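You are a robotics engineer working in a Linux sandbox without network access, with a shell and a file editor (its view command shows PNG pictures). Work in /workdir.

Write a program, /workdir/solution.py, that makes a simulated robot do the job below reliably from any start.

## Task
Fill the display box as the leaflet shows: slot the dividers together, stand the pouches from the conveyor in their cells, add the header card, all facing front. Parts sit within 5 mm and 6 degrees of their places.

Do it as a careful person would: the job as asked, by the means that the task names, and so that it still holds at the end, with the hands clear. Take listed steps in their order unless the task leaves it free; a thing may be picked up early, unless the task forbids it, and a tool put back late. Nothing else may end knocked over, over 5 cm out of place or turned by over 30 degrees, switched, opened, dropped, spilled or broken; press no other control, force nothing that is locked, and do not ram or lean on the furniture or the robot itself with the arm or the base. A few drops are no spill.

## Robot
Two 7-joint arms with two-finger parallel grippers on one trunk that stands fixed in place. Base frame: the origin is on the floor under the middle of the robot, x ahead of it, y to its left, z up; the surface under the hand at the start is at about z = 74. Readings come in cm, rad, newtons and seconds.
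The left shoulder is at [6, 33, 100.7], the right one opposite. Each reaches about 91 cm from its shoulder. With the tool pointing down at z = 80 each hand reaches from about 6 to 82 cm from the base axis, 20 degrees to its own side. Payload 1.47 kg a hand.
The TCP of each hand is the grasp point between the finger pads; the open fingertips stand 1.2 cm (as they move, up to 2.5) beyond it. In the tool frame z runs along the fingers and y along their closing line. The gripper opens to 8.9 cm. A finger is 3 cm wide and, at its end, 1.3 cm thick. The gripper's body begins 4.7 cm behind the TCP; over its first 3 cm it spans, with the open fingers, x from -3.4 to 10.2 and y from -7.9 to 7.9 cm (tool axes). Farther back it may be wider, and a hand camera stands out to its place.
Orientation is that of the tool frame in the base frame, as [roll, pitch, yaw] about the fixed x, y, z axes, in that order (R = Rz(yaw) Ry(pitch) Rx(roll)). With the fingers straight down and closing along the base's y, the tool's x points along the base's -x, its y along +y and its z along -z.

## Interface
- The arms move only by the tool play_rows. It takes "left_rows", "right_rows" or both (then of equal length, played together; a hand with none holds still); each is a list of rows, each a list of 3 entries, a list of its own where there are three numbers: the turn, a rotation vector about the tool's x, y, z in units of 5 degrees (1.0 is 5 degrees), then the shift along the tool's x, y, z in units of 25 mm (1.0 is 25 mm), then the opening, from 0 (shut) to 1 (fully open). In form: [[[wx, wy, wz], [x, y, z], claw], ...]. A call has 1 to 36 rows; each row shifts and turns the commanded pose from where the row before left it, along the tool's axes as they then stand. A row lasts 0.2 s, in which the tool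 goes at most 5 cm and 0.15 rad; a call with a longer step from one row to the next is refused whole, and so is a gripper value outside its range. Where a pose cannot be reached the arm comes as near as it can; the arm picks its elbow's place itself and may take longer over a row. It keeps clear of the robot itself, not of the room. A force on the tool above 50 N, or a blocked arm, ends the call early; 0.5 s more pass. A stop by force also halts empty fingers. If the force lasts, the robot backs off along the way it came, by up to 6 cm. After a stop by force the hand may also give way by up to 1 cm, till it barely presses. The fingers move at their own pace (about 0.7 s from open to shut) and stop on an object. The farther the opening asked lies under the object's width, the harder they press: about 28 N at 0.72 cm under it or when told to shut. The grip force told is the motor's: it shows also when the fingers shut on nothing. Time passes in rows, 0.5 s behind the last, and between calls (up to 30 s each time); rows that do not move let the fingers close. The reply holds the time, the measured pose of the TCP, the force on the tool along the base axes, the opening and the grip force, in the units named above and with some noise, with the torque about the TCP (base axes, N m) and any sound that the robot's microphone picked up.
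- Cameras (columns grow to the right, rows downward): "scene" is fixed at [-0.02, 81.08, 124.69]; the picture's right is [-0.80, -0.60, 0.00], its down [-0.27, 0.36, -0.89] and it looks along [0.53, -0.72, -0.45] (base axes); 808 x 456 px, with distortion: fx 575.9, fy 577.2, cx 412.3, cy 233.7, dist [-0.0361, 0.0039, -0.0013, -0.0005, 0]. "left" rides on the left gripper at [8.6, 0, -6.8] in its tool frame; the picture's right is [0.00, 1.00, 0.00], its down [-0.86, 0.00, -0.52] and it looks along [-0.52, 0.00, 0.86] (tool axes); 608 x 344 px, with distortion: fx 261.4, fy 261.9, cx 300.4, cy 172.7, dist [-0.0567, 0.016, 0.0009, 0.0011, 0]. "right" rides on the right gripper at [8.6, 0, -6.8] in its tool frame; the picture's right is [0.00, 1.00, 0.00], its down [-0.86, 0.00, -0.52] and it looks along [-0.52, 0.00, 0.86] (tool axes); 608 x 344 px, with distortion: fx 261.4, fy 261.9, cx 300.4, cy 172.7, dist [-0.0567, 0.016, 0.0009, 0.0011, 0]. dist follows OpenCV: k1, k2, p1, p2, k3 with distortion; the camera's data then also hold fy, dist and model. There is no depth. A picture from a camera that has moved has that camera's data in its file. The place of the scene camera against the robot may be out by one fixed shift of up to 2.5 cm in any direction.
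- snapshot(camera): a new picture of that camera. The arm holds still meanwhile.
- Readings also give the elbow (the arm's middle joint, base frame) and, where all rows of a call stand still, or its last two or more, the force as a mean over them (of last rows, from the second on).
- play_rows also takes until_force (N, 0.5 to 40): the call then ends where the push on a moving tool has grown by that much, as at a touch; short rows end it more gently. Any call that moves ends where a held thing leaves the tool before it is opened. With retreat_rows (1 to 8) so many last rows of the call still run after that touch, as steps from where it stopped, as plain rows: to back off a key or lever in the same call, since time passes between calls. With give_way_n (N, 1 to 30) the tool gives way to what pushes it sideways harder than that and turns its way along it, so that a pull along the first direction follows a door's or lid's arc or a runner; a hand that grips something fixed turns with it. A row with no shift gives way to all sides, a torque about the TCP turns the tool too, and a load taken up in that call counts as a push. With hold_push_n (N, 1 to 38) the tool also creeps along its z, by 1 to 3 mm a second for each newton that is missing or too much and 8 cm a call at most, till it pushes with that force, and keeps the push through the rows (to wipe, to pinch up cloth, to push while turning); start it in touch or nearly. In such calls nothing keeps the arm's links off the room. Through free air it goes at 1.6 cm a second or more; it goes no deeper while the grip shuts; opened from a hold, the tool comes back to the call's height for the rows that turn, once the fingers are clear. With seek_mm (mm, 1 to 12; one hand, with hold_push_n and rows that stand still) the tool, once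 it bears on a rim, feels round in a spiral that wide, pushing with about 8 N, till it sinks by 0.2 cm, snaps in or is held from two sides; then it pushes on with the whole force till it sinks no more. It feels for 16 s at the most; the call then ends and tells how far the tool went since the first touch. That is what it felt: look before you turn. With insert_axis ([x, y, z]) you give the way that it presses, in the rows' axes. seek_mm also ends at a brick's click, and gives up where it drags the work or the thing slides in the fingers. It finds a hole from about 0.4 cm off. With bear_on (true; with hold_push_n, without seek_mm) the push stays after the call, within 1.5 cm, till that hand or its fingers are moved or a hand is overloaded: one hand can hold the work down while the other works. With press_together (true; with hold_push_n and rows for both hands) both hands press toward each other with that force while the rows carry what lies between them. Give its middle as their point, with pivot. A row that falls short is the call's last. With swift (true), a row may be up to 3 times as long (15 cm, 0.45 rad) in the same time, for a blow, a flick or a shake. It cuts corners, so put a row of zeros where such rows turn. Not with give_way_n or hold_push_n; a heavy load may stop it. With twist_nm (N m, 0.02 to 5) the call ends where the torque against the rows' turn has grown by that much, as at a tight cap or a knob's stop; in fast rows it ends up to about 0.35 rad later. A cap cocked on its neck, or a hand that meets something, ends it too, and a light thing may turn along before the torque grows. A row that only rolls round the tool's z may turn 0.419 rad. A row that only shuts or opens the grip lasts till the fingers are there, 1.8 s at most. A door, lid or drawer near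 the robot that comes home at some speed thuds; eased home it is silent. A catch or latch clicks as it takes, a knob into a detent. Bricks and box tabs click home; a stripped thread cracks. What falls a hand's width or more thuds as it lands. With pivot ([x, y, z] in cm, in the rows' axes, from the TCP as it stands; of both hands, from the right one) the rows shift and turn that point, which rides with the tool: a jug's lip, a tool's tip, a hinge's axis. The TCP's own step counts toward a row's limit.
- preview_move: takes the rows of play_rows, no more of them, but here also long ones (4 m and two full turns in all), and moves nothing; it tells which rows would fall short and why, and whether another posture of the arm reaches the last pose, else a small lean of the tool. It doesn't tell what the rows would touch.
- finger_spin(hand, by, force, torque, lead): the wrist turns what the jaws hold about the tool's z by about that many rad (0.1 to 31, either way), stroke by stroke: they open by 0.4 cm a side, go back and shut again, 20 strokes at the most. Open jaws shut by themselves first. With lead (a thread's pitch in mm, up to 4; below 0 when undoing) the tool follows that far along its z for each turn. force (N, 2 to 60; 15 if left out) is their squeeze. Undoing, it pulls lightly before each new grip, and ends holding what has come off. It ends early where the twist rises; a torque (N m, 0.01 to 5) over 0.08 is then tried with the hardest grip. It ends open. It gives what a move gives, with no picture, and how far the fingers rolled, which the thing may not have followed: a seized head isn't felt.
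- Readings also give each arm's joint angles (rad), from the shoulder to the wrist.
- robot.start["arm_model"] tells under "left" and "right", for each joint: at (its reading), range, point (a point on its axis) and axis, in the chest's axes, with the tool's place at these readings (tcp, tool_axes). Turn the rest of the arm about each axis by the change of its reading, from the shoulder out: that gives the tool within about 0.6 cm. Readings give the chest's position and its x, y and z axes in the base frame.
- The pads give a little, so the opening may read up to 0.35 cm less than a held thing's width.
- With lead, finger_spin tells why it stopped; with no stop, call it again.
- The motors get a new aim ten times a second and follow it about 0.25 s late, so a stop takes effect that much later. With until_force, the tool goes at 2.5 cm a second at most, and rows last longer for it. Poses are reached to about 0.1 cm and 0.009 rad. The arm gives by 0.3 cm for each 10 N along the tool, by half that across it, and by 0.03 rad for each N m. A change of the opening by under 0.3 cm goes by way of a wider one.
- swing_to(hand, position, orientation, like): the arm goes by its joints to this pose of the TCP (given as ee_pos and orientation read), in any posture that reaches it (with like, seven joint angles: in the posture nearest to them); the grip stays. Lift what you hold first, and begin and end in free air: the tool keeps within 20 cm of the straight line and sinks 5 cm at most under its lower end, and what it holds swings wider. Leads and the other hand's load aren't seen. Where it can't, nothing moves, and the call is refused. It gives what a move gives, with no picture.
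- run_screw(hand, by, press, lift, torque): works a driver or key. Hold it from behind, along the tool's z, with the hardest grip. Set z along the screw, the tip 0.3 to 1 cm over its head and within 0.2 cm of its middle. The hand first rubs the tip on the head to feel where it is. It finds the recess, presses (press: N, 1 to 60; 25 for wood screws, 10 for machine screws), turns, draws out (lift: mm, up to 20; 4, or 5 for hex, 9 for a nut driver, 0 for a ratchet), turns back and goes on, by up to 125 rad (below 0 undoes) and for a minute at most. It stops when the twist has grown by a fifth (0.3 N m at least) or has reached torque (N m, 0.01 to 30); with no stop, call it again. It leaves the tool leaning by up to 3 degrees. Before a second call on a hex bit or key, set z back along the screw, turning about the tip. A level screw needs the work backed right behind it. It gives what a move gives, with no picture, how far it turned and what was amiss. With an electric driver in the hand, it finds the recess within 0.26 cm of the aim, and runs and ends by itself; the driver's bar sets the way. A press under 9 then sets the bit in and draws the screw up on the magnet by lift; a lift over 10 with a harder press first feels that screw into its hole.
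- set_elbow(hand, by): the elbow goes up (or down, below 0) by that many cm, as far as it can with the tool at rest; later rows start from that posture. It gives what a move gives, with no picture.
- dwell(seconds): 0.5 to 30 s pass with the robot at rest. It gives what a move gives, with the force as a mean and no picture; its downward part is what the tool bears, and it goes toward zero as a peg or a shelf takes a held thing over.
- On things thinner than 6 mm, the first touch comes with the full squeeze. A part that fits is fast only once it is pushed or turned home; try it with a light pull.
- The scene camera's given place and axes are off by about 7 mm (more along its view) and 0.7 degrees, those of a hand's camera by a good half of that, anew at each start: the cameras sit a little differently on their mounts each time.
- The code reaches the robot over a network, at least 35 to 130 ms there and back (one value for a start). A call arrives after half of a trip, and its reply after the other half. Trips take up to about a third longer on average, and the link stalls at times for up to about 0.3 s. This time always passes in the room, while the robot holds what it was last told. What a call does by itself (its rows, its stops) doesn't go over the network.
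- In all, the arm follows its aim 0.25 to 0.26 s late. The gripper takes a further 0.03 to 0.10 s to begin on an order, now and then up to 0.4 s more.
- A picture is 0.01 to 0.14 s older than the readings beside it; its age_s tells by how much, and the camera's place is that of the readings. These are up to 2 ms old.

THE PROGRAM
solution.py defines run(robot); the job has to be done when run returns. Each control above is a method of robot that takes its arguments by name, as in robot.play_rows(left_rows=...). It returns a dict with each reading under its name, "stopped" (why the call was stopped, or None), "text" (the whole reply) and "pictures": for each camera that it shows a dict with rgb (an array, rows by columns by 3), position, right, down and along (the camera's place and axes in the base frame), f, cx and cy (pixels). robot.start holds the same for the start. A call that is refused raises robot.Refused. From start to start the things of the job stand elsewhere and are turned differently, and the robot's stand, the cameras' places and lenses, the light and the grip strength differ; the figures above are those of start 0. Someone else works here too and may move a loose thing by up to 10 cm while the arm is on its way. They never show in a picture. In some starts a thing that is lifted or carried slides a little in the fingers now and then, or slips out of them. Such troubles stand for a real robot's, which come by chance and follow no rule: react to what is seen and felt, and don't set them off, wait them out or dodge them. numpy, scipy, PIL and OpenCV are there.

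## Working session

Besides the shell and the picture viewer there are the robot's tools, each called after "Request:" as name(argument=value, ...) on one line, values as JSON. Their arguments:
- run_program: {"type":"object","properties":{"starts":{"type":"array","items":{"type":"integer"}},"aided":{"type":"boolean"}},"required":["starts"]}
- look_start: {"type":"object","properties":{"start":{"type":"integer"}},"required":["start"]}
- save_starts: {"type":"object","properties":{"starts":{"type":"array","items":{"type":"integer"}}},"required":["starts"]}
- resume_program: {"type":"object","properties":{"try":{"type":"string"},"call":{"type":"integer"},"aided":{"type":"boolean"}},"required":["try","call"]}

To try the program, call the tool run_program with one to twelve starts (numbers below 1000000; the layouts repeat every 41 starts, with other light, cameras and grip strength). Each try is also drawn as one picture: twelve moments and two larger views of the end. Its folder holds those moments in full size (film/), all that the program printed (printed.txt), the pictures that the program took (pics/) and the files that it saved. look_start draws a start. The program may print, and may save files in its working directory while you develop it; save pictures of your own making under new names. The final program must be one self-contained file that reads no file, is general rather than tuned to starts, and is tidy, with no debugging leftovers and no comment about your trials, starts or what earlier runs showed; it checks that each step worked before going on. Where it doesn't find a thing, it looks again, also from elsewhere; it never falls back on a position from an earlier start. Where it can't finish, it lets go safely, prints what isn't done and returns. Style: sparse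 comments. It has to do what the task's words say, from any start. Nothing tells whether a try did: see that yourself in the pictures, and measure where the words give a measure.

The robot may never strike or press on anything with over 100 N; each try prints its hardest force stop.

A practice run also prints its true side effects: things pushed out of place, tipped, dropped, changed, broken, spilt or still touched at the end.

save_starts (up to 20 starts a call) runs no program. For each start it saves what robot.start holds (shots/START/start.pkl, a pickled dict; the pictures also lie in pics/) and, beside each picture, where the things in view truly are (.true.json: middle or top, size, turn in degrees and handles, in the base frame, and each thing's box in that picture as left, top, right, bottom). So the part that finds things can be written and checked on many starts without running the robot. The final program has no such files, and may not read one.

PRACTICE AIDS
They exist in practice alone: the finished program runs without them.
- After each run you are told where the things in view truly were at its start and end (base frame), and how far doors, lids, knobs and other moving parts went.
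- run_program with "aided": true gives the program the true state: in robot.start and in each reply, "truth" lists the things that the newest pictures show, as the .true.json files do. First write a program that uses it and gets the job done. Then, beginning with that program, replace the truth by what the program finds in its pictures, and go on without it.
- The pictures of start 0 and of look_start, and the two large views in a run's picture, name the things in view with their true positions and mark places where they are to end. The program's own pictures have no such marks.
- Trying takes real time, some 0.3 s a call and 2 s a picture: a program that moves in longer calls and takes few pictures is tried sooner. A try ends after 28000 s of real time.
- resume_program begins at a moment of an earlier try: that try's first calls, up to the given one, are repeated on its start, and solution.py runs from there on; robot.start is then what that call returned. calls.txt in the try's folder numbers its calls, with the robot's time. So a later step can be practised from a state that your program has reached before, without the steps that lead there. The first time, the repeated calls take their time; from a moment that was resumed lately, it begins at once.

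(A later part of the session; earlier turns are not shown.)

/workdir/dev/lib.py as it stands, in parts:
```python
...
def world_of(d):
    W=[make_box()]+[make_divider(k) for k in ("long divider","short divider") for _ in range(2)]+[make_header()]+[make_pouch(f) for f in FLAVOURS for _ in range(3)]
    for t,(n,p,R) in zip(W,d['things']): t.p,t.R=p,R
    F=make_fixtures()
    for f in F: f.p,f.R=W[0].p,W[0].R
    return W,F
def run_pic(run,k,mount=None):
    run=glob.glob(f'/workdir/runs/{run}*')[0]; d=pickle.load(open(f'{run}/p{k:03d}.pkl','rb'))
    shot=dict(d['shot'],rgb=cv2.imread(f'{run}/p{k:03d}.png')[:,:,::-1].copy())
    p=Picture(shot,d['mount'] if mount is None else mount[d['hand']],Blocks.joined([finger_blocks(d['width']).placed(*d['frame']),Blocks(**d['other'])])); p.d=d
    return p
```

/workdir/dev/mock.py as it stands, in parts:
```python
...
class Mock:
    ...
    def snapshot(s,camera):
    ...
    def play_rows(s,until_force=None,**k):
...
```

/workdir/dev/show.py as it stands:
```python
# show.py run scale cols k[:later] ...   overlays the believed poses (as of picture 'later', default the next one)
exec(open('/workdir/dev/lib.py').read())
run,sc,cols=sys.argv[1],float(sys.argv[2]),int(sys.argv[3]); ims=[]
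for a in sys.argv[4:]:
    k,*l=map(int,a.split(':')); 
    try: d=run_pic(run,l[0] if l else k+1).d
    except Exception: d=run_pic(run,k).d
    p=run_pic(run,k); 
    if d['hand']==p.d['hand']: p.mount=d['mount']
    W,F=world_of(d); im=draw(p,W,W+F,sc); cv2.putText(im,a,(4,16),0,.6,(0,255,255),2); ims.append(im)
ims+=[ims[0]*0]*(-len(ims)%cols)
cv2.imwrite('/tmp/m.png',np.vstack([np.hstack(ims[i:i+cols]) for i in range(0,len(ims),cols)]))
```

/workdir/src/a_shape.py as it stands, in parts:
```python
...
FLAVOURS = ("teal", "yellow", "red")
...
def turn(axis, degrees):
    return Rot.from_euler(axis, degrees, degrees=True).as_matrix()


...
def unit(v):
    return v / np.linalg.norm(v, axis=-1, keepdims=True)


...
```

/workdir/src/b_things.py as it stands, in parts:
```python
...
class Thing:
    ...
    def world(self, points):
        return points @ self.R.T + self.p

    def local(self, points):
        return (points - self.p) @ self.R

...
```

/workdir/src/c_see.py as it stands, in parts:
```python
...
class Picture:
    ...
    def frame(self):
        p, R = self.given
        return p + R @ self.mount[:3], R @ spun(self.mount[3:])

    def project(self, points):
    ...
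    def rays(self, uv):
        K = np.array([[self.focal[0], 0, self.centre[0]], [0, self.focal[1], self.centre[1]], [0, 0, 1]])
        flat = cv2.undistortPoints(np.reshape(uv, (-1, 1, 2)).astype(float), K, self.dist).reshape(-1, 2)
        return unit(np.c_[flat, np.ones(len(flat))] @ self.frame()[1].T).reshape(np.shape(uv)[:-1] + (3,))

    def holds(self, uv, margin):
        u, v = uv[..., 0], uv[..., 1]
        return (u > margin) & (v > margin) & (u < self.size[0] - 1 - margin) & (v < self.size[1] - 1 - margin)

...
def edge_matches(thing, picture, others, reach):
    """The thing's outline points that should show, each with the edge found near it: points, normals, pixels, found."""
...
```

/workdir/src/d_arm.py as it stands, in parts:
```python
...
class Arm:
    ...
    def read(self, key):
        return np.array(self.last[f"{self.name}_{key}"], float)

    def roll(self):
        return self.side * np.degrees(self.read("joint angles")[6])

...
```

```bash
cd /workdir; cat > dev/brief.sh <<'P'
#!/bin/bash
# brief.sh run: only the unusual lines
for r in /workdir/runs/$1*; do echo "== $(basename $r)"; grep -v '^ *$' $r/printed.txt | grep -v ' lower \| carry True\| locate \|take True\|find_delivered\| elbow \|fit_box\|left the tool' | cut -c1-${2:-220} | tail -${3:-25}; done
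P
chmod +x dev/brief.sh; dev/brief.sh 013
```

```text
== 013_start0
 123.6 c61 p19 play left FAIL stopped in row 11 (left hand): the arm was blocked (arm near the robot's body); the commanded pose is now the measured one want [ 15.47  42.75  96.89 283.93 -27.91   0.  ] off [ 5.85 -9.49 -
 124.4 c62 p19 play left FAIL None want [ 15.47  42.75  96.89 283.93 -27.91   0.  ] off [ 4.57 -7.49 -2.14 -2.62  4.71 -0.56] spare 44.7 roll 65/67 bend 92/97 [0.0s]
 125.1 c63 p19 play left FAIL None want [ 15.47  42.75  96.89 283.93 -27.91   0.  ] off [ 4.58 -7.5  -2.14 -2.67  4.82 -0.45] spare 44.6 roll 65/67 bend 92/97 [0.0s]
 125.1 c63 p19 travel NO left [ 20.05  35.25  94.75 281.26 -23.09  -0.45] -> [ 15.47  42.75  96.89 283.93 -27.91  -0.  ] [0.0s]
 212.9 c118 p27 carry False short divider at [ -1.2 -14.   10. ] y0 t0 ERR [-0.71  3.97  9.87] dy-3 T90 w0.02 [0.1s]
 212.9 c118 p27 has_lost SLIP short divider after 5.1 s, moved [-4.34 13.02  6.41] [0.0s]
 222.6 c124 p29 search 292 [ -0.6 -17.9  -0.1] t96 | 291 [ -0.6 -17.9  -0.2] t92 | 291 [ -0.6 -17.9  -0.1] t93 TRUE [([37.0, 8.9, 77.2], 0.0, 2), ([36.4, -12.9, 74.1], 3.0, 90)] [1.7s]
 228.8 c128 p31 pin_down True short divider at [ -0.5 -17.8  -0.1] y-177 t90 ERR [-0.05  0.14 -0.15] dy180 T90 [1.6s]
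Stopped: a short divider can't be reached
 228.8 c128 p31 END cpu 54
== 013_start4
 283.2 c151 p34 carry False red pouch at [ 4.3 -7.5 11. ] y-90 t0 ERR [0.13 0.24 5.13] dy-0 T0 w0.0 [0.0s]
 283.2 c151 p34 has_lost SLIP red pouch after 1.8 s, moved [ 0.01 -0.01  5.16] [0.0s]
 360.6 c194 p46 take False left [88. -0.  0.] teal pouch at [17.7 28.6 11.5] y-92 t0 ERR [-0.25  0.15 -0.  ] dy-1 T0 w3.45 ['teal pouch'] [0.1s]
 364.7 c198 p48 take False left [87.  0. -0.] teal pouch at [17.7 28.6 11.5] y-93 t0 ERR [-0.24  0.11 -0.  ] dy-2 T0 w3.54 ['teal pouch'] [0.1s]
 369.5 c202 p50 take False left [88.  0.  0.] teal pouch at [18.  28.6 11.5] y-91 t0 ERR [ 0.12  0.13 -0.  ] dy-0 T0 w3.51 ['teal pouch'] [0.1s]
 374.4 c206 p52 take False left [89.  0. -0.] teal pouch at [18.  28.6 11.5] y-91 t0 ERR [ 0.14  0.12 -0.  ] dy0 T0 w3.54 ['teal pouch'] [0.1s]
 380.0 c210 p54 take False left [87.  0. -0.] teal pouch at [18.  28.6 11.5] y-92 t0 ERR [ 0.12  0.14 -0.  ] dy-1 T0 w3.46 ['teal pouch'] [0.1s]
 386.7 c214 p56 take False left [87. -0.  0.] teal pouch at [17.7 28.6 11.5] y-93 t0 ERR [-0.19  0.11 -0.  ] dy-2 T0 w3.54 ['teal pouch'] [0.1s]
 393.2 c218 p58 take False left [88.  0.  0.] teal pouch at [17.7 28.6 11.5] y-92 t0 ERR [-0.23  0.09 -0.  ] dy-1 T0 w3.47 ['teal pouch'] [0.1s]
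 400.1 c222 p60 take False left [88. -0. -0.] teal pouch at [17.6 28.6 11.5] y-92 t0 ERR [-0.28  0.13 -0.  ] dy-1 T0 w3.52 ['teal pouch'] [0.2s]
 405.1 c226 p62 take False left [87.  0. -0.] teal pouch at [17.7 28.6 11.5] y-93 t0 ERR [-0.2   0.07 -0.  ] dy-2 T0 w3.44 ['teal pouch'] [0.1s]
 409.5 c230 p64 take False left [88. -0.  0.] teal pouch at [17.7 28.6 11.5] y-92 t0 ERR [-0.18  0.16 -0.  ] dy-1 T0 w3.49 ['teal pouch'] [0.1s]
Stopped: a teal pouch won't go into its place
 412.6 c232 p65 END cpu 63
== 013_start6
 253.0 c131 p30 take False left [277.  -0.   0.] red pouch at [17.9 18.5 11.5] y-83 t0 ERR [-0.15  0.   -0.  ] dy1 T0 w3.58 ['red pouch'] [0.1s]
 258.5 c135 p32 take False left [277.   0.   0.] red pouch at [17.8 18.5 11.5] y-83 t0 ERR [-0.16  0.03 -0.  ] dy1 T0 w3.47 ['red pouch'] [0.1s]
 263.9 c139 p34 take False left [277.   0.  -0.] red pouch at [17.9 18.6 11.5] y-83 t0 ERR [-0.15  0.08 -0.  ] dy1 T0 w3.52 ['red pouch'] [0.1s]
 268.1 c143 p36 take False left [277.  -0.  -0.] red pouch at [17.9 18.5 11.5] y-83 t0 ERR [-0.08  0.04 -0.  ] dy1 T0 w3.49 ['red pouch'] [0.1s]
 272.0 c147 p38 take False left [277.  -0.  -0.] red pouch at [17.9 18.6 11.5] y-83 t0 ERR [-0.14  0.05 -0.  ] dy1 T0 w3.52 ['red pouch'] [0.1s]
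 278.8 c151 p40 take False left [277.   0.   0.] red pouch at [17.8 18.5 11.5] y-83 t0 ERR [-0.16  0.02 -0.  ] dy1 T0 w3.45 ['red pouch'] [0.1s]
 313.2 c170 p45 confirm NO red pouch at [ 4.8 -8.2  5.8] y-90 t0 ERR [ 0.16  0.1  -0.05] dy-0 T0 [3396.29    0.69] [0.1s]
 355.2 c193 p52 take False left [270.   5.   0.] teal pouch at [4.6 7.7 5.8] y90 t0 ERR [ 0.02  0.09 -0.05] dy180 T0 w3.46 ['teal pouch'] [0.1s]
 435.3 c235 p64 take False left [177.  -0.  -0.] teal pouch at [15.5 -0.2 11.5] y-3 t0 ERR [-0.    0.23 -0.  ] dy-1 T0 w3.47 ['teal pouch'] [0.1s]
 441.6 c239 p66 take False left [176.  -0.   0.] teal pouch at [15.5 -0.2 11.5] y-4 t0 ERR [-0.02  0.26 -0.  ] dy-2 T0 w3.47 ['teal pouch'] [0.1s]
 448.1 c243 p68 take False left [177.  -0.   0.] teal pouch at [15.5 -0.3 11.5] y-3 t0 ERR [ 0.01  0.19 -0.  ] dy-1 T0 w3.46 ['teal pouch'] [0.1s]
 455.5 c247 p70 take False left [179.  -0.   0.] teal pouch at [15.4 -0.5 11.5] y-1 t0 ERR [-0.06 -0.04 -0.  ] dy1 T0 w3.48 ['teal pouch'] [0.1s]
 459.4 c251 p72 take False left [179.  -0.   0.] teal pouch at [15.5 -0.2 11.5] y-1 t0 ERR [ 0.02  0.26 -0.  ] dy1 T0 w3.5 ['teal pouch'] [0.1s]
 465.4 c255 p74 take False left [179.   0.  -0.] teal pouch at [15.5 -0.2 11.5] y-1 t0 ERR [-0.    0.25 -0.  ] dy1 T0 w3.54 ['teal pouch'] [0.1s]
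 472.2 c259 p76 take False left [179.   0.  -0.] teal pouch at [15.4 -0.6 11.5] y-1 t0 ERR [-0.04 -0.11 -0.  ] dy1 T0 w3.56 ['teal pouch'] [0.1s]
 479.4 c263 p78 take False left [176.  -0.  -0.] teal pouch at [15.5 -0.3 11.5] y-3 t0 ERR [ 0.02  0.19 -0.  ] dy-1 T0 w3.45 ['teal pouch'] [0.1s]
 486.7 c267 p80 take False left [180.  -0.  -0.] teal pouch at [15.5 -0.5 11.5] y-1 t0 ERR [-0.02 -0.07 -0.  ] dy1 T0 w3.54 ['teal pouch'] [0.1s]
 490.5 c271 p82 take False left [177.  -0.  -0.] teal pouch at [15.4 -0.6 11.5] y-3 t0 ERR [-0.05 -0.13 -0.01] dy-1 T0 w3.5 ['teal pouch'] [0.1s]
Stopped: a teal pouch won't go into its place
 493.3 c273 p83 END cpu 71
== 013_start7
 418.5 c223 p58 take False left [84.  0.  0.] yellow pouch at [18.2 39.3 11.5] y-96 t0 ERR [ 0.02 -0.05  0.  ] dy1 T0 w3.54 ['yellow pouch'] [0.1s]
 424.8 c227 p60 take False left [83. -0.  0.] yellow pouch at [18.2 39.3 11.5] y-97 t0 ERR [ 0.   -0.04 -0.  ] dy0 T0 w3.49 ['yellow pouch'] [0.1s]
 645.3 c346 p90 confirm NO red pouch at [-0.2 -8.1  5.8] y-89 t0 ERR [ 0.1  -0.1  -0.05] dy1 T0 [3259.15    0.61] [0.1s]
 659.2 c350 p92 confirm NO red pouch at [-0.3 -8.   5.8] y-90 t0 ERR [-0.04 -0.01 -0.05] dy0 T0 [7518.07    0.77] [0.1s]
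 659.2 c350 p92 take False left [91.  0. -0.] red pouch at [-0.3 -8.   5.8] y-90 t0 ERR [-0.03 -0.02 -0.05] dy0 T0 w3.56  [0.2s]
 702.5 c375 p100 take False left [271.  -0.  -0.] yellow pouch at [-0.1  0.3  5.8] y-89 t0 ERR [ 0.15 -0.04 -0.05] dy-0 T0 w3.45 ['yellow pouch'] [0.2s]
 720.8 c383 p104 take False left [92.  5. -0.] teal pouch at [ 17.2 -21.7  11.5] y-88 t0 ERR [-0.18 -0.03  0.  ] dy-1 T0 w3.47 ['teal pouch'] [0.1s]
 728.1 c387 p106 take False left [94.  5. -0.] teal pouch at [ 17.2 -21.7  11.5] y-86 t0 ERR [-0.2  -0.05 -0.  ] dy1 T0 w3.48 ['teal pouch'] [0.1s]
 736.8 c391 p108 take False left [92.  5. -0.] teal pouch at [ 17.2 -21.7  11.5] y-88 t0 ERR [-0.17 -0.05 -0.  ] dy-1 T0 w3.48 ['teal pouch'] [0.1s]
 743.6 c395 p110 take False left [91.  5.  0.] teal pouch at [ 17.2 -21.8  11.5] y-89 t0 ERR [-0.2  -0.13 -0.  ] dy-2 T0 w3.56 ['teal pouch'] [0.1s]
 752.5 c399 p112 take False left [93.  5.  0.] teal pouch at [ 17.2 -21.7  11.5] y-87 t0 ERR [-0.19 -0.09 -0.  ] dy-0 T0 w3.51 ['teal pouch'] [0.1s]
 759.4 c403 p114 take False left [92.  5. -0.] teal pouch at [ 17.2 -21.7  11.5] y-89 t0 ERR [-0.19 -0.04 -0.  ] dy-2 T0 w3.52 ['teal pouch'] [0.1s]
 763.7 c407 p116 take False left [92.  5.  0.] teal pouch at [ 17.6 -21.7  11.5] y-88 t0 ERR [ 0.16 -0.01 -0.  ] dy-1 T0 w3.5 ['teal pouch'] [0.1s]
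 783.2 c415 p118 carry False teal pouch at [ -0.9 -17.4  12.9] y-90 t0 ERR [-0.6  -9.37  6.96] dy0 T0 w0.0 [0.2s]
 783.2 c415 p118 has_lost SLIP teal pouch after 3.8 s, moved [-18.07   4.23   1.36] [0.0s]
 795.8 c421 p120 search 83 [  6.7 -25.6   2.6] t82 | 70 [  6.6 -25.1   3.3] t78 | 59 [  7.4 -25.8   0.7] t107 TRUE [([43.8, -15.5, 76.7], -70.0, 79)] [1.0s]
 805.3 c425 p122 pin_down True teal pouch at [  6.8 -25.5   2.7] y-70 t79 ERR [-0.14 -0.07 -0.01] dy0 T79 [1.0s]
 805.3 c425 p122 standing_plan ('left', array([ 45.06, -15.23,  77.72, 200.38,  33.94,   8.94]), array([ 55.97, -13.01,  84.3 , 250.61, -45.  ,  -0.  ]), array([ 1.3, -0. , -1.2])) [1.7s]
 819.6 c432 p123 take False left [200.  34.   8.] teal pouch at [  6.7 -25.5   2.7] y-69 t79 ERR [-0.15 -0.1   0.01] dy1 T80 w8.88  [0.3s]
 825.0 c436 p125 pin_down True teal pouch at [  6.8 -25.5   2.7] y-69 t81 ERR [-0.12 -0.07  0.02] dy1 T80 [0.7s]
 825.0 c436 p125 standing_plan ('left', array([ 45.06, -15.28,  77.79, 200.65,  35.86,  11.36]), array([ 55.49, -10.13,  84.3 , 246.58, -45.  ,  -0.  ]), array([ 1.3, -0. , -1.2])) [2.1s]
 838.5 c442 p126 take False left [201.  36.  11.] teal pouch at [  6.8 -25.5   2.7] y-69 t81 ERR [-0.13 -0.08  0.01] dy-1 T80 w8.83  [0.2s]
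 843.9 c446 p128 pin_down True teal pouch at [  6.8 -25.5   2.7] y-68 t81 ERR [-0.1  -0.06 -0.02] dy-0 T80 [0.6s]
Stopped: a teal pouch won't go into its place
 843.9 c446 p128 END cpu 108
```

```bash
cd /workdir && grep -v '^ *$' runs/013_start7/printed.txt | sed -n '/locate red pouch/,$p' | grep -v "take False\|elbow" | awk '!/locate/ || !/ 11.5\]/' | cut -c1-170 | head -64
```

```text
 297.7 c151 p36 take True left [93. -0. -0.] red pouch at [18.3 19.8 11.5] y-87 t0 ERR [-0.07 -0.   -0.  ] dy0 T0 w0.29  [0.2s]
 304.4 c153 p36 carry True red pouch at [ 4.9 -8.1 12.9] y-90 t0 ERR [-0.05  0.02 -0.03] dy0 T0 w0.29 [0.2s]
 312.8 c159 p37 lower -0.04 F[ 0.6 -0.2  0.6] red pouch at [ 4.7 -7.8  5.8] y-90 t0 ERR [ 0.21 -0.16 -0.09] dy0 T1 w0.29 [0.0s]
 319.8 c164 p39 locate red pouch at [ 4.3 -7.6  5.8] y-89 t0 ERR [-0.08  0.03 -0.05] dy-0 T0 doubt [0.03 0.03 0.02 0.53] [0.9s]
 333.1 c169 p40 take True left [271.  -0.   0.] red pouch at [ 4.3 -7.5  5.8] y-89 t0 ERR [-0.11  0.05 -0.05] dy-0 T2 w0.38  [0.2s]
 336.0 c171 p40 carry True red pouch at [ 4.8 -7.9 12.9] y-90 t0 ERR [-0.15  0.11 -0.07] dy0 T2 w0.38 [0.0s]
 344.7 c177 p41 lower -0.01 F[-0.5  0.3  0.4] red pouch at [ 4.8 -8.   5.8] y-90 t1 ERR [ 0.08 -0.23 -0.06] dy0 T0 w0.38 [0.0s]
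 351.0 c182 p43 locate red pouch at [ 4.7 -7.8  5.8] y-91 t0 ERR [ 0.02 -0.02 -0.05] dy-1 T0 doubt [0.03 0.02 0.02 0.78] [0.8s]
 369.8 c192 p47 take True left [88.  0. -0.] teal pouch at [18.2 28.6 11.5] y-92 t0 ERR [-0.09  0.13  0.  ] dy0 T0 w0.24  [0.2s]
 374.8 c194 p47 carry True teal pouch at [ 4.8  7.7 12.8] y-90 t0 ERR [-0.04  0.1   0.02] dy0 T0 w0.24 [0.1s]
 383.2 c200 p48 lower 0.05 F[0.6 0.1 0.3] teal pouch at [4.7 7.9 5.9] y-90 t0 ERR [ 0.02 -0.13  0.01] dy0 T1 w0.24 [0.0s]
 389.8 c206 p50 locate teal pouch at [4.5 8.1 5.8] y90 t0 ERR [-0.2   0.   -0.05] dy180 T0 doubt [0.02 0.02 0.02 0.73] [0.8s]
 394.1 c209 p51 confirm NO teal pouch at [4.6 8.1 5.8] y89 t0 ERR [-0.11  0.01 -0.05] dy179 T0 [4606.38    0.69] [0.1s]
 398.2 c211 p52 locate teal pouch at [4.5 8.1 5.8] y89 t0 ERR [-0.22 -0.04 -0.05] dy179 T0 doubt [0.03 0.03 0.02 0.94] [0.6s]
 405.4 c215 p54 locate teal pouch at [4.9 8.  5.8] y-89 t0 ERR [ 0.13 -0.09 -0.05] dy1 T0 doubt [0.03 0.02 0.02 0.65] [0.7s]
 433.0 c233 p62 take True left [81.  0.  0.] yellow pouch at [17.9 39.4 11.5] y-99 t0 ERR [-0.06  0.06 -0.  ] dy0 T1 w0.3  [0.2s]
 440.5 c235 p62 carry True yellow pouch at [ 4.9  0.1 13. ] y-90 t0 ERR [-0.08 -0.04 -0.04] dy0 T1 w0.3 [0.3s]
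 449.8 c242 p63 lower 0.01 F[ 0.2 -0.7  0.9] yellow pouch at [4.7 0.1 5.9] y-90 t0 ERR [ 0.04  0.16 -0.04] dy0 T0 w0.3 [0.0s]
 456.1 c247 p65 locate yellow pouch at [ 4.5 -0.   5.8] y91 t0 ERR [-0.16  0.06 -0.05] dy-179 T0 doubt [0.02 0.02 0.02 0.61] [0.9s]
 463.8 c251 p66 take True left [90. -0. -0.] yellow pouch at [ 4.5 -0.   5.8] y90 t0 ERR [-0.14  0.06 -0.15] dy-180 T3 w0.36  [0.2s]
 472.7 c253 p66 carry True yellow pouch at [ 4.8  0.  12.8] y-90 t0 ERR [ 0.18 -0.08 -0.09] dy180 T2 w0.36 [0.2s]
 481.2 c259 p67 lower -0.01 F[0.2 0.5 0.6] yellow pouch at [4.7 0.  5.8] y-90 t0 ERR [ 0.   -0.13 -0.05] dy-180 T1 w0.36 [0.0s]
 491.8 c265 p69 locate yellow pouch at [4.4 0.1 5.8] y90 t0 ERR [-0.19  0.02 -0.05] dy-0 T0 doubt [0.02 0.01 0.02 0.56] [0.9s]
 494.0 c267 p70 locate teal pouch at [4.4 8.1 5.8] y90 t0 ERR [-0.26 -0.03 -0.05] dy180 T0 doubt [0.03 0.02 0.02 0.86] [0.6s]
 505.4 c271 p71 take True left [270.  -0.   0.] yellow pouch at [4.4 0.2 5.8] y91 t0 ERR [ 0.05  0.03 -0.05] dy1 T0 w0.29  [0.3s]
 514.0 c273 p71 carry True yellow pouch at [ 4.8  0.  12.9] y-90 t0 ERR [ 0.01 -0.02 -0.04] dy0 T0 w0.29 [0.1s]
 522.8 c279 p72 lower 0.03 F[ 0.2 -0.5  0. ] yellow pouch at [4.8 0.1 5.9] y-90 t0 ERR [ 0.04  0.17 -0.02] dy0 T1 w0.29 [0.0s]
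 528.3 c284 p74 locate yellow pouch at [ 4.6 -0.1  5.8] y91 t0 ERR [-0.16  0.   -0.05] dy-179 T0 doubt [0.02 0.02 0.02 0.69] [0.9s]
 535.9 c288 p75 take True left [90. -0. -0.] yellow pouch at [ 4.6 -0.1  5.8] y90 t0 ERR [-0.16  0.   -0.05] dy-180 T2 w0.35  [0.3s]
 544.6 c290 p75 carry True yellow pouch at [ 4.8  0.1 13. ] y-90 t0 ERR [ 0.13  0.06 -0.11] dy-180 T2 w0.35 [0.2s]
 553.9 c297 p76 lower 0.00 F[0.7 0.  0.9] yellow pouch at [ 4.8 -0.   5.9] y-90 t0 ERR [-0.01 -0.06 -0.05] dy-180 T1 w0.28 [0.0s]
 560.5 c302 p78 locate yellow pouch at [4.8 0.  5.8] y-90 t0 ERR [-0.03 -0.09 -0.05] dy-180 T0 doubt [0.02 0.02 0.02 0.53] [1.2s]
 570.3 c306 p80 locate teal pouch at [4.5 8.1 5.8] y89 t0 ERR [-0.24 -0.06 -0.05] dy179 T0 doubt [0.04 0.02 0.02 0.94] [0.7s]
 586.3 c313 p82 take True left [275.  -0.   0.] teal pouch at [17.7 -1.1 11.5] y-85 t0 ERR [-0.18 -0.05 -0.  ] dy0 T1 w0.32  [0.2s]
 591.1 c315 p82 carry True teal pouch at [-0.1  7.8 13. ] y-90 t0 ERR [-0.07 -0.04 -0.04] dy0 T1 w0.32 [0.1s]
 599.9 c321 p83 lower 0.02 F[-0.4 -0.2  0.2] teal pouch at [0.  7.8 5.9] y-90 t0 ERR [ 0.1  -0.22 -0.03] dy0 T0 w0.32 [0.0s]
 611.0 c326 p85 locate teal pouch at [-0.2  8.   5.8] y-91 t0 ERR [-0.1  -0.11 -0.05] dy-1 T0 doubt [0.03 0.03 0.02 0.53] [0.9s]
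 625.3 c332 p87 take True left [267.   0.  -0.] red pouch at [17.2  9.1 11.5] y-93 t0 ERR [-0.08  0.02 -0.  ] dy0 T0 w0.25  [0.2s]
 630.3 c334 p87 carry True red pouch at [-0.2 -7.9 12.9] y-90 t0 ERR [ 0.03 -0.    0.01] dy0 T1 w0.25 [0.2s]
 639.9 c341 p88 lower 0.02 F[ 0.3 -0.2  1.1] red pouch at [-0.  -7.9  5.9] y-90 t0 ERR [ 0.18  0.02 -0.03] dy0 T2 w0.25 [0.0s]
 645.3 c346 p90 confirm NO red pouch at [-0.2 -8.1  5.8] y-89 t0 ERR [ 0.1  -0.1  -0.05] dy1 T0 [3259.15    0.61] [0.1s]
 654.5 c348 p91 locate red pouch at [-0.3 -8.   5.8] y-90 t0 ERR [-0.03 -0.02 -0.05] dy0 T0 doubt [0.02 0.02 0.02 0.4 ] [2.3s]
 659.2 c350 p92 confirm NO red pouch at [-0.3 -8.   5.8] y-90 t0 ERR [-0.04 -0.01 -0.05] dy0 T0 [7518.07    0.77] [0.1s]
 661.5 c352 p93 locate red pouch at [-0.2 -8.1  5.8] y-89 t0 ERR [ 0.08 -0.05 -0.05] dy1 T0 doubt [0.03 0.02 0.02 0.58] [0.9s]
 672.4 c358 p95 take True left [78. -0.  0.] yellow pouch at [ 17.6 -12.6  11.5] y-102 t0 ERR [ 0.07  0.07 -0.  ] dy-0 T1 w0.3  [0.1s]
 677.6 c360 p95 carry True yellow pouch at [ 0.1  0.  12.9] y-90 t0 ERR [ 0.15  0.07 -0.01] dy-0 T2 w0.3 [0.1s]
 686.4 c366 p96 lower -0.04 F[-0.5  0.1 -0.5] yellow pouch at [ 0.1 -0.1  5.8] y-90 t0 ERR [ 0.15 -0.33 -0.19] dy-0 T2 w0.3 [0.0s]
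 695.4 c371 p98 locate yellow pouch at [-0.1  0.3  5.8] y-89 t0 ERR [ 0.15 -0.04 -0.05] dy-0 T0 doubt [0.02 0.02 0.02 0.54] [1.0s]
 698.8 c373 p99 locate teal pouch at [4.8 8.  5.8] y-88 t0 ERR [ 0.12 -0.13 -0.05] dy2 T0 doubt [0.02 0.02 0.02 0.53] [0.7s]
 705.2 c377 p101 locate yellow pouch at [-0.1  0.3  5.8] y-90 t0 ERR [ 0.15 -0.1  -0.05] dy-1 T0 doubt [0.02 0.02 0.02 0.62] [1.0s]
 716.5 c381 p103 locate teal pouch at [4.5 8.1 5.8] y89 t0 ERR [-0.27 -0.09 -0.05] dy179 T0 doubt [0.04 0.02 0.02 0.82] [0.8s]
 779.4 c413 p118 take True left [272.  -5.   0.] teal pouch at [ 17.2 -21.7  11.5] y-88 t0 ERR [-0.07 -0.03 -0.  ] dy0 T1 w0.3  [0.2s]
 783.2 c415 p118 play left FAIL stopped in row 10 (left hand): the held thing left the tool; the commanded pose is now the measured one want [ 32.17  17.98  93.15 270.05 
 783.2 c415 p118 carry False teal pouch at [ -0.9 -17.4  12.9] y-90 t0 ERR [-0.6  -9.37  6.96] dy0 T0 w0.0 [0.2s]
 783.2 c415 p118 has_lost SLIP teal pouch after 3.8 s, moved [-18.07   4.23   1.36] [0.0s]
 795.8 c421 p120 search 83 [  6.7 -25.6   2.6] t82 | 70 [  6.6 -25.1   3.3] t78 | 59 [  7.4 -25.8   0.7] t107 TRUE [([43.8, -15.5, 76.7], -70.0, 79)] [1.0s]
 805.3 c425 p122 pin_down True teal pouch at [  6.8 -25.5   2.7] y-70 t79 ERR [-0.14 -0.07 -0.01] dy0 T79 [1.0s]
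 805.3 c425 p122 standing_plan ('left', array([ 45.06, -15.23,  77.72, 200.38,  33.94,   8.94]), array([ 55.97, -13.01,  84.3 , 250.61, -45.  ,  -0.  ]), array([ 1.3, -0.
 825.0 c436 p125 pin_down True teal pouch at [  6.8 -25.5   2.7] y-69 t81 ERR [-0.12 -0.07  0.02] dy1 T80 [0.7s]
 825.0 c436 p125 locate teal pouch at [  6.8 -25.5   2.7] y-69 t81 ERR [-0.12 -0.07  0.02] dy1 T80 doubt [0.04 0.02 0.67 0.81] [1.7s]
 825.0 c436 p125 standing_plan ('left', array([ 45.06, -15.28,  77.79, 200.65,  35.86,  11.36]), array([ 55.49, -10.13,  84.3 , 246.58, -45.  ,  -0.  ]), array([ 1.3, -0.
 843.9 c446 p128 pin_down True teal pouch at [  6.8 -25.5   2.7] y-68 t81 ERR [-0.1  -0.06 -0.02] dy-0 T80 [0.6s]
 843.9 c446 p128 locate teal pouch at [  6.8 -25.5   2.7] y-68 t81 ERR [-0.1  -0.06 -0.02] dy-0 T80 doubt [0.03 0.01 0.42 0.62] [1.7s]
Stopped: a teal pouch won't go into its place
```

```bash
cd /workdir && python3 dev/show.py 013_start7 0.8 3 58:58 104:104 100:100 90 92:92 123:123
```

```text
(no output)
```

View /tmp/m.png

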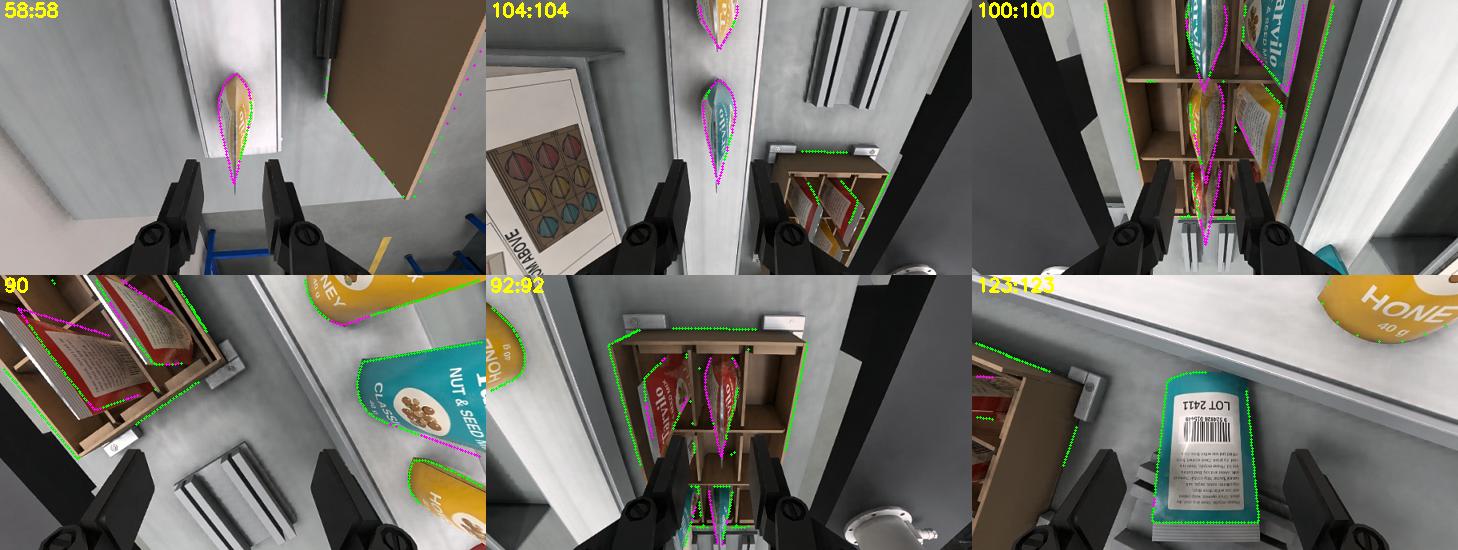

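```bash
cd /workdir && sed -n 425,443p runs/013_start7/calls.txt | tr '\n' ';'; echo; grep "^ *8[0-4][0-9]\.[0-9] " runs/013_start7/printed.txt | cut -c1-150 | grep -v "pin_down\|standing\|locate"
cat > dev/data.py <<'P'
exec(open('/workdir/dev/lib.py').read())
import functools
@functools.lru_cache(None)
def run_dir(run): return glob.glob(f'/workdir/runs/{run}*')[0]
def npics(run): return len(glob.glob(run_dir(run)+'/p[0-9]*.pkl'))
def true_world(p):
    """believed things, moved to the truth where the truth lists them"""
    W,F=world_of(p.d); T=p.d['truth'] or []
    for t in W: t.true=False
    for t in W[6:]:
        if t.p is None: continue
        c=[u for u in T if u['name']=='mini pouch' and np.linalg.norm(t.p-u['centre'])<1.2 and u['tilt']==0 and abs(t.p[2]-u['centre'][2])<.3]
        if c: t.p=np.array(c[0]['centre'])-[0,0,.05*(c[0]['centre'][2]==79.9)]; t.R=turn('z',c[0]['yaw']+90); t.true=True
    return W,F
def aimed(p,W):
    """pouches near the picture's middle, with the cosine of the view to their face"""
    eye=p.frame()[0]; out=[]
    for t in W[6:]:
        if t.true and p.holds(p.project(t.world(t.hull)),2).all() and np.linalg.norm(eye-t.p)<40: out.append(t)
    return out
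P
cat > dev/t8.py <<'P'
exec(open('/workdir/dev/data.py').read())
# residuals of the pouch outline at the true pose, by part of the outline
rows=[]
for run in sys.argv[1:]:
    for k in range(17,npics(run)+1):
        p=run_pic(run,k)
        if p.d['width']<8: continue
        W,F=true_world(p)
        for t in aimed(p,W):
            l,n,tg,f=edge_matches(t,p,[u for u in W+F if u is not t and u.p is not None],3)
            r=((tg-p.project(t.world(l)))*n).sum(1); e=t.local(p.frame()[0]); d=np.linalg.norm(e)
            for a,b,c in zip(l[f],r[f],n[f]): rows.append([*a,b,d,*unit(e),FLAVOURS.index(t.colours[0]),t.p[2]>82])
A=np.array(rows); np.save('/tmp/res.npy',A); x,y,z,r,d=A.T[:5]; cm=r*d/261
def st(name,m): print(f'{name:22s} n{m.sum():6d} px {np.median(r[m]):5.2f} cm {np.median(cm[m]):5.2f} mad {np.median(abs(r[m]-np.median(r[m]))):.2f}',' by colour',[round(np.median(r[m&(A[:,8]==c)]),2) for c in range(3)],'near/far',round(np.median(r[m&(d<25)]),2),round(np.median(r[m&(d>30)]),2))
st('top',(z>4.2)&(abs(y)<3))
for lo,hi in((0,1),(1,2),(2,2.8)): st(f'bottom |y| {lo}-{hi}',(z<-5.4)&(abs(y)>=lo)&(abs(y)<hi))
for lo,hi in((-5.3,-4),(-4,-2),(-2,0),(0,2),(2,4)): st(f'seam z {lo}..{hi}',(z>lo)&(z<hi)&(abs(x)<.05))
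for lo,hi in((-5.3,-2),(-2,1),(1,4)): st(f'belly z {lo}..{hi}',(z>lo)&(z<hi)&(abs(x)>.1))
P
time python3 dev/t8.py 013_start4 013_start6 013_start7 2>&1 | grep -v Warn
```

```text
425 805.4 s snapshot;426 812.2 s play_rows;427 812.3 s snapshot;428 814.9 s play_rows;429 815.8 s play_rows;430 817.2 s play_rows;431 818.4 s play_rows;432 819.6 s play_rows;433 821.5 s play_rows;434 821.8 s snapshot;435 825.0 s play_rows;436 825.1 s snapshot;437 831.2 s play_rows;438 831.4 s snapshot;439 834.0 s play_rows;440 836.0 s play_rows;441 837.2 s play_rows;442 838.5 s play_rows;443 840.9 s play_rows;
 819.6 c432 p123 take False left [200.  34.   8.] teal pouch at [  6.7 -25.5   2.7] y-69 t79 ERR [-0.15 -0.1   0.01] dy1 T80 w8.88  [0.3s]
 838.5 c442 p126 take False left [201.  36.  11.] teal pouch at [  6.8 -25.5   2.7] y-69 t81 ERR [-0.13 -0.08  0.01] dy-1 T80 w8.83  [0.2s]
 843.9 c446 p128 END cpu 108
top                    n  3780 px -2.30 cm -0.19 mad 0.43  by colour [np.float64(-2.45), np.float64(-2.2), np.float64(-2.14)] near/far -2.45 -1.27
bottom |y| 0-1         n   589 px  1.05 cm  0.09 mad 0.49  by colour [np.float64(1.07), np.float64(0.98), np.float64(1.05)] near/far 1.0 1.14
bottom |y| 1-2         n   607 px  1.41 cm  0.12 mad 0.56  by colour [np.float64(1.46), np.float64(1.3), np.float64(1.44)] near/far 1.4 1.18
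bottom |y| 2-2.8       n   526 px  1.22 cm  0.11 mad 0.55  by colour [np.float64(1.35), np.float64(1.11), np.float64(1.21)] near/far 1.18 1.1
seam z -5.3..-4        n   298 px  0.38 cm  0.04 mad 0.62  by colour [np.float64(0.52), np.float64(0.24), np.float64(0.28)] near/far 0.79 -0.15
seam z -4..-2          n   507 px -0.35 cm -0.03 mad 0.61  by colour [np.float64(-0.49), np.float64(-0.41), np.float64(-0.16)] near/far -0.3 -0.69
seam z -2..0           n   731 px -0.52 cm -0.04 mad 0.63  by colour [np.float64(-0.55), np.float64(-0.52), np.float64(-0.4)] near/far -0.53 -0.7
seam z 0..2            n   974 px -0.14 cm -0.01 mad 0.62  by colour [np.float64(-0.09), np.float64(-0.14), np.float64(-0.19)] near/far -0.1 -0.38
seam z 2..4            n  1558 px  0.06 cm  0.00 mad 0.68  by colour [np.float64(0.21), np.float64(0.01), np.float64(-0.04)] near/far 0.06 0.0
belly z -5.3..-2       n   503 px -0.56 cm -0.05 mad 0.96  by colour [np.float64(-0.56), np.float64(-0.3), np.float64(-0.75)] near/far -0.72 -0.19
belly z -2..1          n   767 px -0.93 cm -0.08 mad 0.78  by colour [np.float64(-0.88), np.float64(-0.98), np.float64(-0.87)] near/far -1.0 -0.59
belly z 1..4           n   723 px -0.96 cm -0.09 mad 0.90  by colour [np.float64(-0.94), np.float64(-1.0), np.float64(-0.89)] near/far -0.88 -0.84
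real	0m22.977s
user	0m22.753s
sys	0m0.316s
```

```bash
cd /workdir && cat > solution.py <<'P'
def run(robot):
    print(robot.start.keys())
    z=[[0,0,0],[0,0,0]]
    for c in (0.8,0.7,0.6,0.0):
        r=robot.play_rows(left_rows=[z+[c]]*3)
        print(c,r['left_width'],r['left_gripper_force'],r['left_wrist_force'],r['left_ee_pos'],[t for t in r['truth'] if 'pouch' in t['name'] and t['tilt']>3])
        robot.snapshot(camera='left')
    print(' '*2500)
P
cat > dev/fitpouch2.py <<'P'
exec(open('/workdir/dev/data.py').read())
from scipy.optimize import least_squares
V=[]
for run in sys.argv[1:]:
    for k in range(17,npics(run)+1):
        p=run_pic(run,k)
        if p.d['width']<8: continue
        W,F=true_world(p)
        for t in aimed(p,W):
            l,n,tg,f=edge_matches(t,p,[u for u in W+F if u is not t and u.p is not None],4)
            if f.sum()>25:
                eye,A=p.frame(); q=p.rays(tg[f])@A; V.append((t.p,t.R,eye,A,q[:,:2]/q[:,2:]*261))
print(len(V))
Z=np.array([-5.5,-3.5,-1.5,.5,2.5,4.0])
def body(x):
    b,w,e0,e1,top,bot=x[:6],x[6:12],x[12],x[13],x[14],x[15]; z=Z.copy(); z[0]=bot; z[-1]=top; a=np.sin(np.linspace(-1,1,13)*np.pi/2)
    return np.array([[s*b[i]*max(1-c*c,0)**(e0 if i==0 else e1),c*w[i],z[i]] for s in(-1,1) for c in a for i in range(6)])
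x0=np.array([1.7,1.72,1.52,1.13,.6,.2, 2.97,3.08,3.19,3.3,3.4,3.5, .8,.8,4.1,-5.5,0])
def res(x):
    B=body(x); out=[]
    for p,R,eye,A,tg in V:
        q=(B@R.T+p-eye)@A; u=q[:,:2]/q[:,2:]*261; h=u[cv2.convexHull(u.astype(np.float32),returnPoints=False)[:,0]]
        e=np.roll(h,-1,0)-h; n=unit(e[:,::-1]*[1,-1]+1e-12); out.append(((tg@n.T)-(h*n).sum(1)).max(1)-x[16])
    return np.r_[np.concatenate(out),(x-x0)*8]
r=least_squares(res,x0,loss='soft_l1',f_scale=.7,diff_step=None,x_scale=.1,max_nfev=15)
print(r.x.round(2),np.median(abs(res(x0))),np.median(abs(r.fun)))
P
time python3 dev/fitpouch2.py 013_start4 013_start6 013_start7
```

```text
180
[ 1.68  1.63  1.36  0.99  0.47 -0.    2.95  3.03  3.16  3.28  3.4   3.49  0.77  0.82  4.18 -5.74 -0.15] 0.9351398272845515 0.6017660471307913
real	0m31.266s
user	0m31.036s
sys	0m0.312s
```

Request:
resume_program(try="runs/013_start7", call=429, aided=true)

```text
start 7: the program ran to its end; ended at 764 s after 8 calls; force stops 0; side effects: none; picture: runs/014_start7/film.png
truly, at the start (base frame, cm): long divider strip middle [31.5, 40.5, 77.5], turned -90.0 degrees; short divider strip middle [34.0, -17.0, 77.6], turned -90.0 degrees; long divider strip middle [37.0, 40.5, 77.5], turned -90.0 degrees; short divider strip middle [40.0, -17.0, 77.6], turned -90.0 degrees; header card middle [42.9, 40.5, 83.8], turned -90.0 degrees; mini pouch middle [55.0, 49.3, 85.5], turned -97.0 degrees; mini pouch middle [55.0, 38.5, 85.5], turned -91.0 degrees; mini pouch middle [55.3, 29.8, 85.5], turned -87.0 degrees; mini pouch middle [54.4, 19.0, 85.5], turned -92.0 degrees; mini pouch middle [54.8, 8.9, 85.5], turned -86.0 degrees; mini pouch middle [54.6, -2.7, 85.5], turned -99.0 degrees; mini pouch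 middle [54.3, -11.7, 85.5], turned -87.0 degrees; mini pouch middle [54.7, -21.7, 85.5], turned -85.0 degrees; mini pouch middle [55.2, -33.2, 85.5], turned 53.0 degrees; display box middle [37.4, 10.0, 77.7], turned -90.0 degrees; display leaflet middle [77.4, 5.0, 96.3], turned -90.0 degrees
truly, at the end (base frame, cm): long divider strip middle [39.3, 10.1, 77.1], turned -90.0 degrees; short divider strip middle [34.1, -16.9, 77.6], turned -90.0 degrees; long divider strip middle [34.6, 9.9, 77.1], turned -90.0 degrees; short divider strip middle [40.0, -17.0, 77.6], turned -90.0 degrees; header card middle [43.0, 40.5, 83.8], turned -90.0 degrees; mini pouch middle [55.0, 49.3, 85.5], turned -97.0 degrees; mini pouch middle [55.0, 38.5, 85.5], turned -91.0 degrees; mini pouch middle [55.3, 29.8, 85.5], turned -87.0 degrees; mini pouch middle [54.4, 19.0, 85.5], turned -92.0 degrees; mini pouch middle [54.8, 8.9, 85.5], turned -86.0 degrees; mini pouch middle [54.6, -2.7, 85.5], turned -99.0 degrees; mini pouch middle [54.3, -11.7, 85.5], turned -87.0 degrees; mini pouch middle [54.7, -21.7, 85.5], turned -85.0 degrees; mini pouch middle [55.2, -33.2, 85.5], turned 53.0 degrees
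```

```bash
cd /workdir; cut -c1-400 runs/014_start7/printed.txt | grep -v '^ *$'; cat runs/014_start7/calls.txt | tail -12; grep -n "short divider" runs/013_start7/printed.txt | cut -c1-170 | head -20
```

```text
dict_keys(['stopped', 'text', 'time', 'left_ee_pos', 'left_orientation', 'left_wrist_force', 'left_torque', 'left_width', 'left_gripper_force', 'left_joint angles', 'left_elbow', 'right_ee_pos', 'right_orientation', 'right_wrist_force', 'right_torque', 'right_width', 'right_gripper_force', 'right_joint angles', 'right_elbow', "left joints allow a turn about the tool's z of", 'chest position', 'che
0.8 7.1 0.1 [0.6, 0.1, -0.5] [14.84, 40.87, 102.79] []
0.7 6.21 0.0 [0.7, -0.8, 0.1] [14.84, 40.87, 102.79] []
0.6 5.27 0.0 [0.4, 0.9, -0.6] [14.84, 40.87, 102.79] []
0.0 0.0 22.7 [0.8, -0.5, 0.4] [14.84, 40.87, 102.79] []
426 754.3 s play_rows
427 754.4 s snapshot
428 756.5 s play_rows
429 757.3 s play_rows
430 758.8 s play_rows
431 758.9 s snapshot
432 760.3 s play_rows
433 760.5 s snapshot
434 761.9 s play_rows
435 762.1 s snapshot
436 763.9 s play_rows
437 764.0 s snapshot
9:  57.1 c36 p16 find_delivered short divider at [  3.  -27.1   3.5] y-90 t0 ERR [-0.03 -0.08 -0.05] dy0 T0 [2.7s]
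10:  57.1 c36 p16 find_delivered short divider at [ -3.  -27.    3.6] y-90 t1 ERR [-0.09 -0.05 -0.05] dy-0 T0 [2.5s]
35: 202.5 c98 p27 locate short divider at [ -3.  -27.    3.5] y-90 t3 ERR [-0.08  0.03 -0.05] dy-0 T0 doubt [0.07 0.02 1.69 0.3 ] [0.7s]
36: 209.7 c102 p28 take True left [90. -0.  1.] short divider at [ -2.9 -27.    3.6] y-90 t1 ERR [ 0.04  0.02 -0.05] dy0 T1 w0.28  [0.1s]
37: 217.1 c104 p28 carry True short divider at [-0.1  3.9 10. ] y0 t0 ERR [ 0.04 -0.03  0.04] dy0 T0 w0.28 [0.2s]
38: 227.3 c111 p29 lower 0.04 F[-0.2 -0.5  0.7] short divider at [-0.   3.9  3.1] y0 t0 ERR [ 0.01 -0.03  0.04] dy0 T0 w0.28 [0.0s]
40: 239.1 c120 p30 locate short divider at [  3.1 -26.9   3.5] y-90 t2 ERR [-0.08  0.04 -0.05] dy-0 T0 doubt [0.07 0.04 1.6  0.34] [0.7s]
41: 247.3 c124 p31 take True left [90.  0. -1.] short divider at [  3.  -26.9   3.5] y-90 t1 ERR [ 0.    0.04 -0.05] dy0 T0 w0.25  [0.2s]
42: 253.3 c126 p31 carry True short divider at [-0.1 -4.   9.9] y-180 t0 ERR [ 0.06  0.02 -0.06] dy0 T0 w0.25 [0.1s]
43: 263.6 c134 p32 lower 0.02 F[-0.5  0.9  0.5] short divider at [ 0.  -4.   3.1] y180 t0 ERR [-0.    0.04 -0.08] dy-0 T0 w0.25 [0.0s]
```

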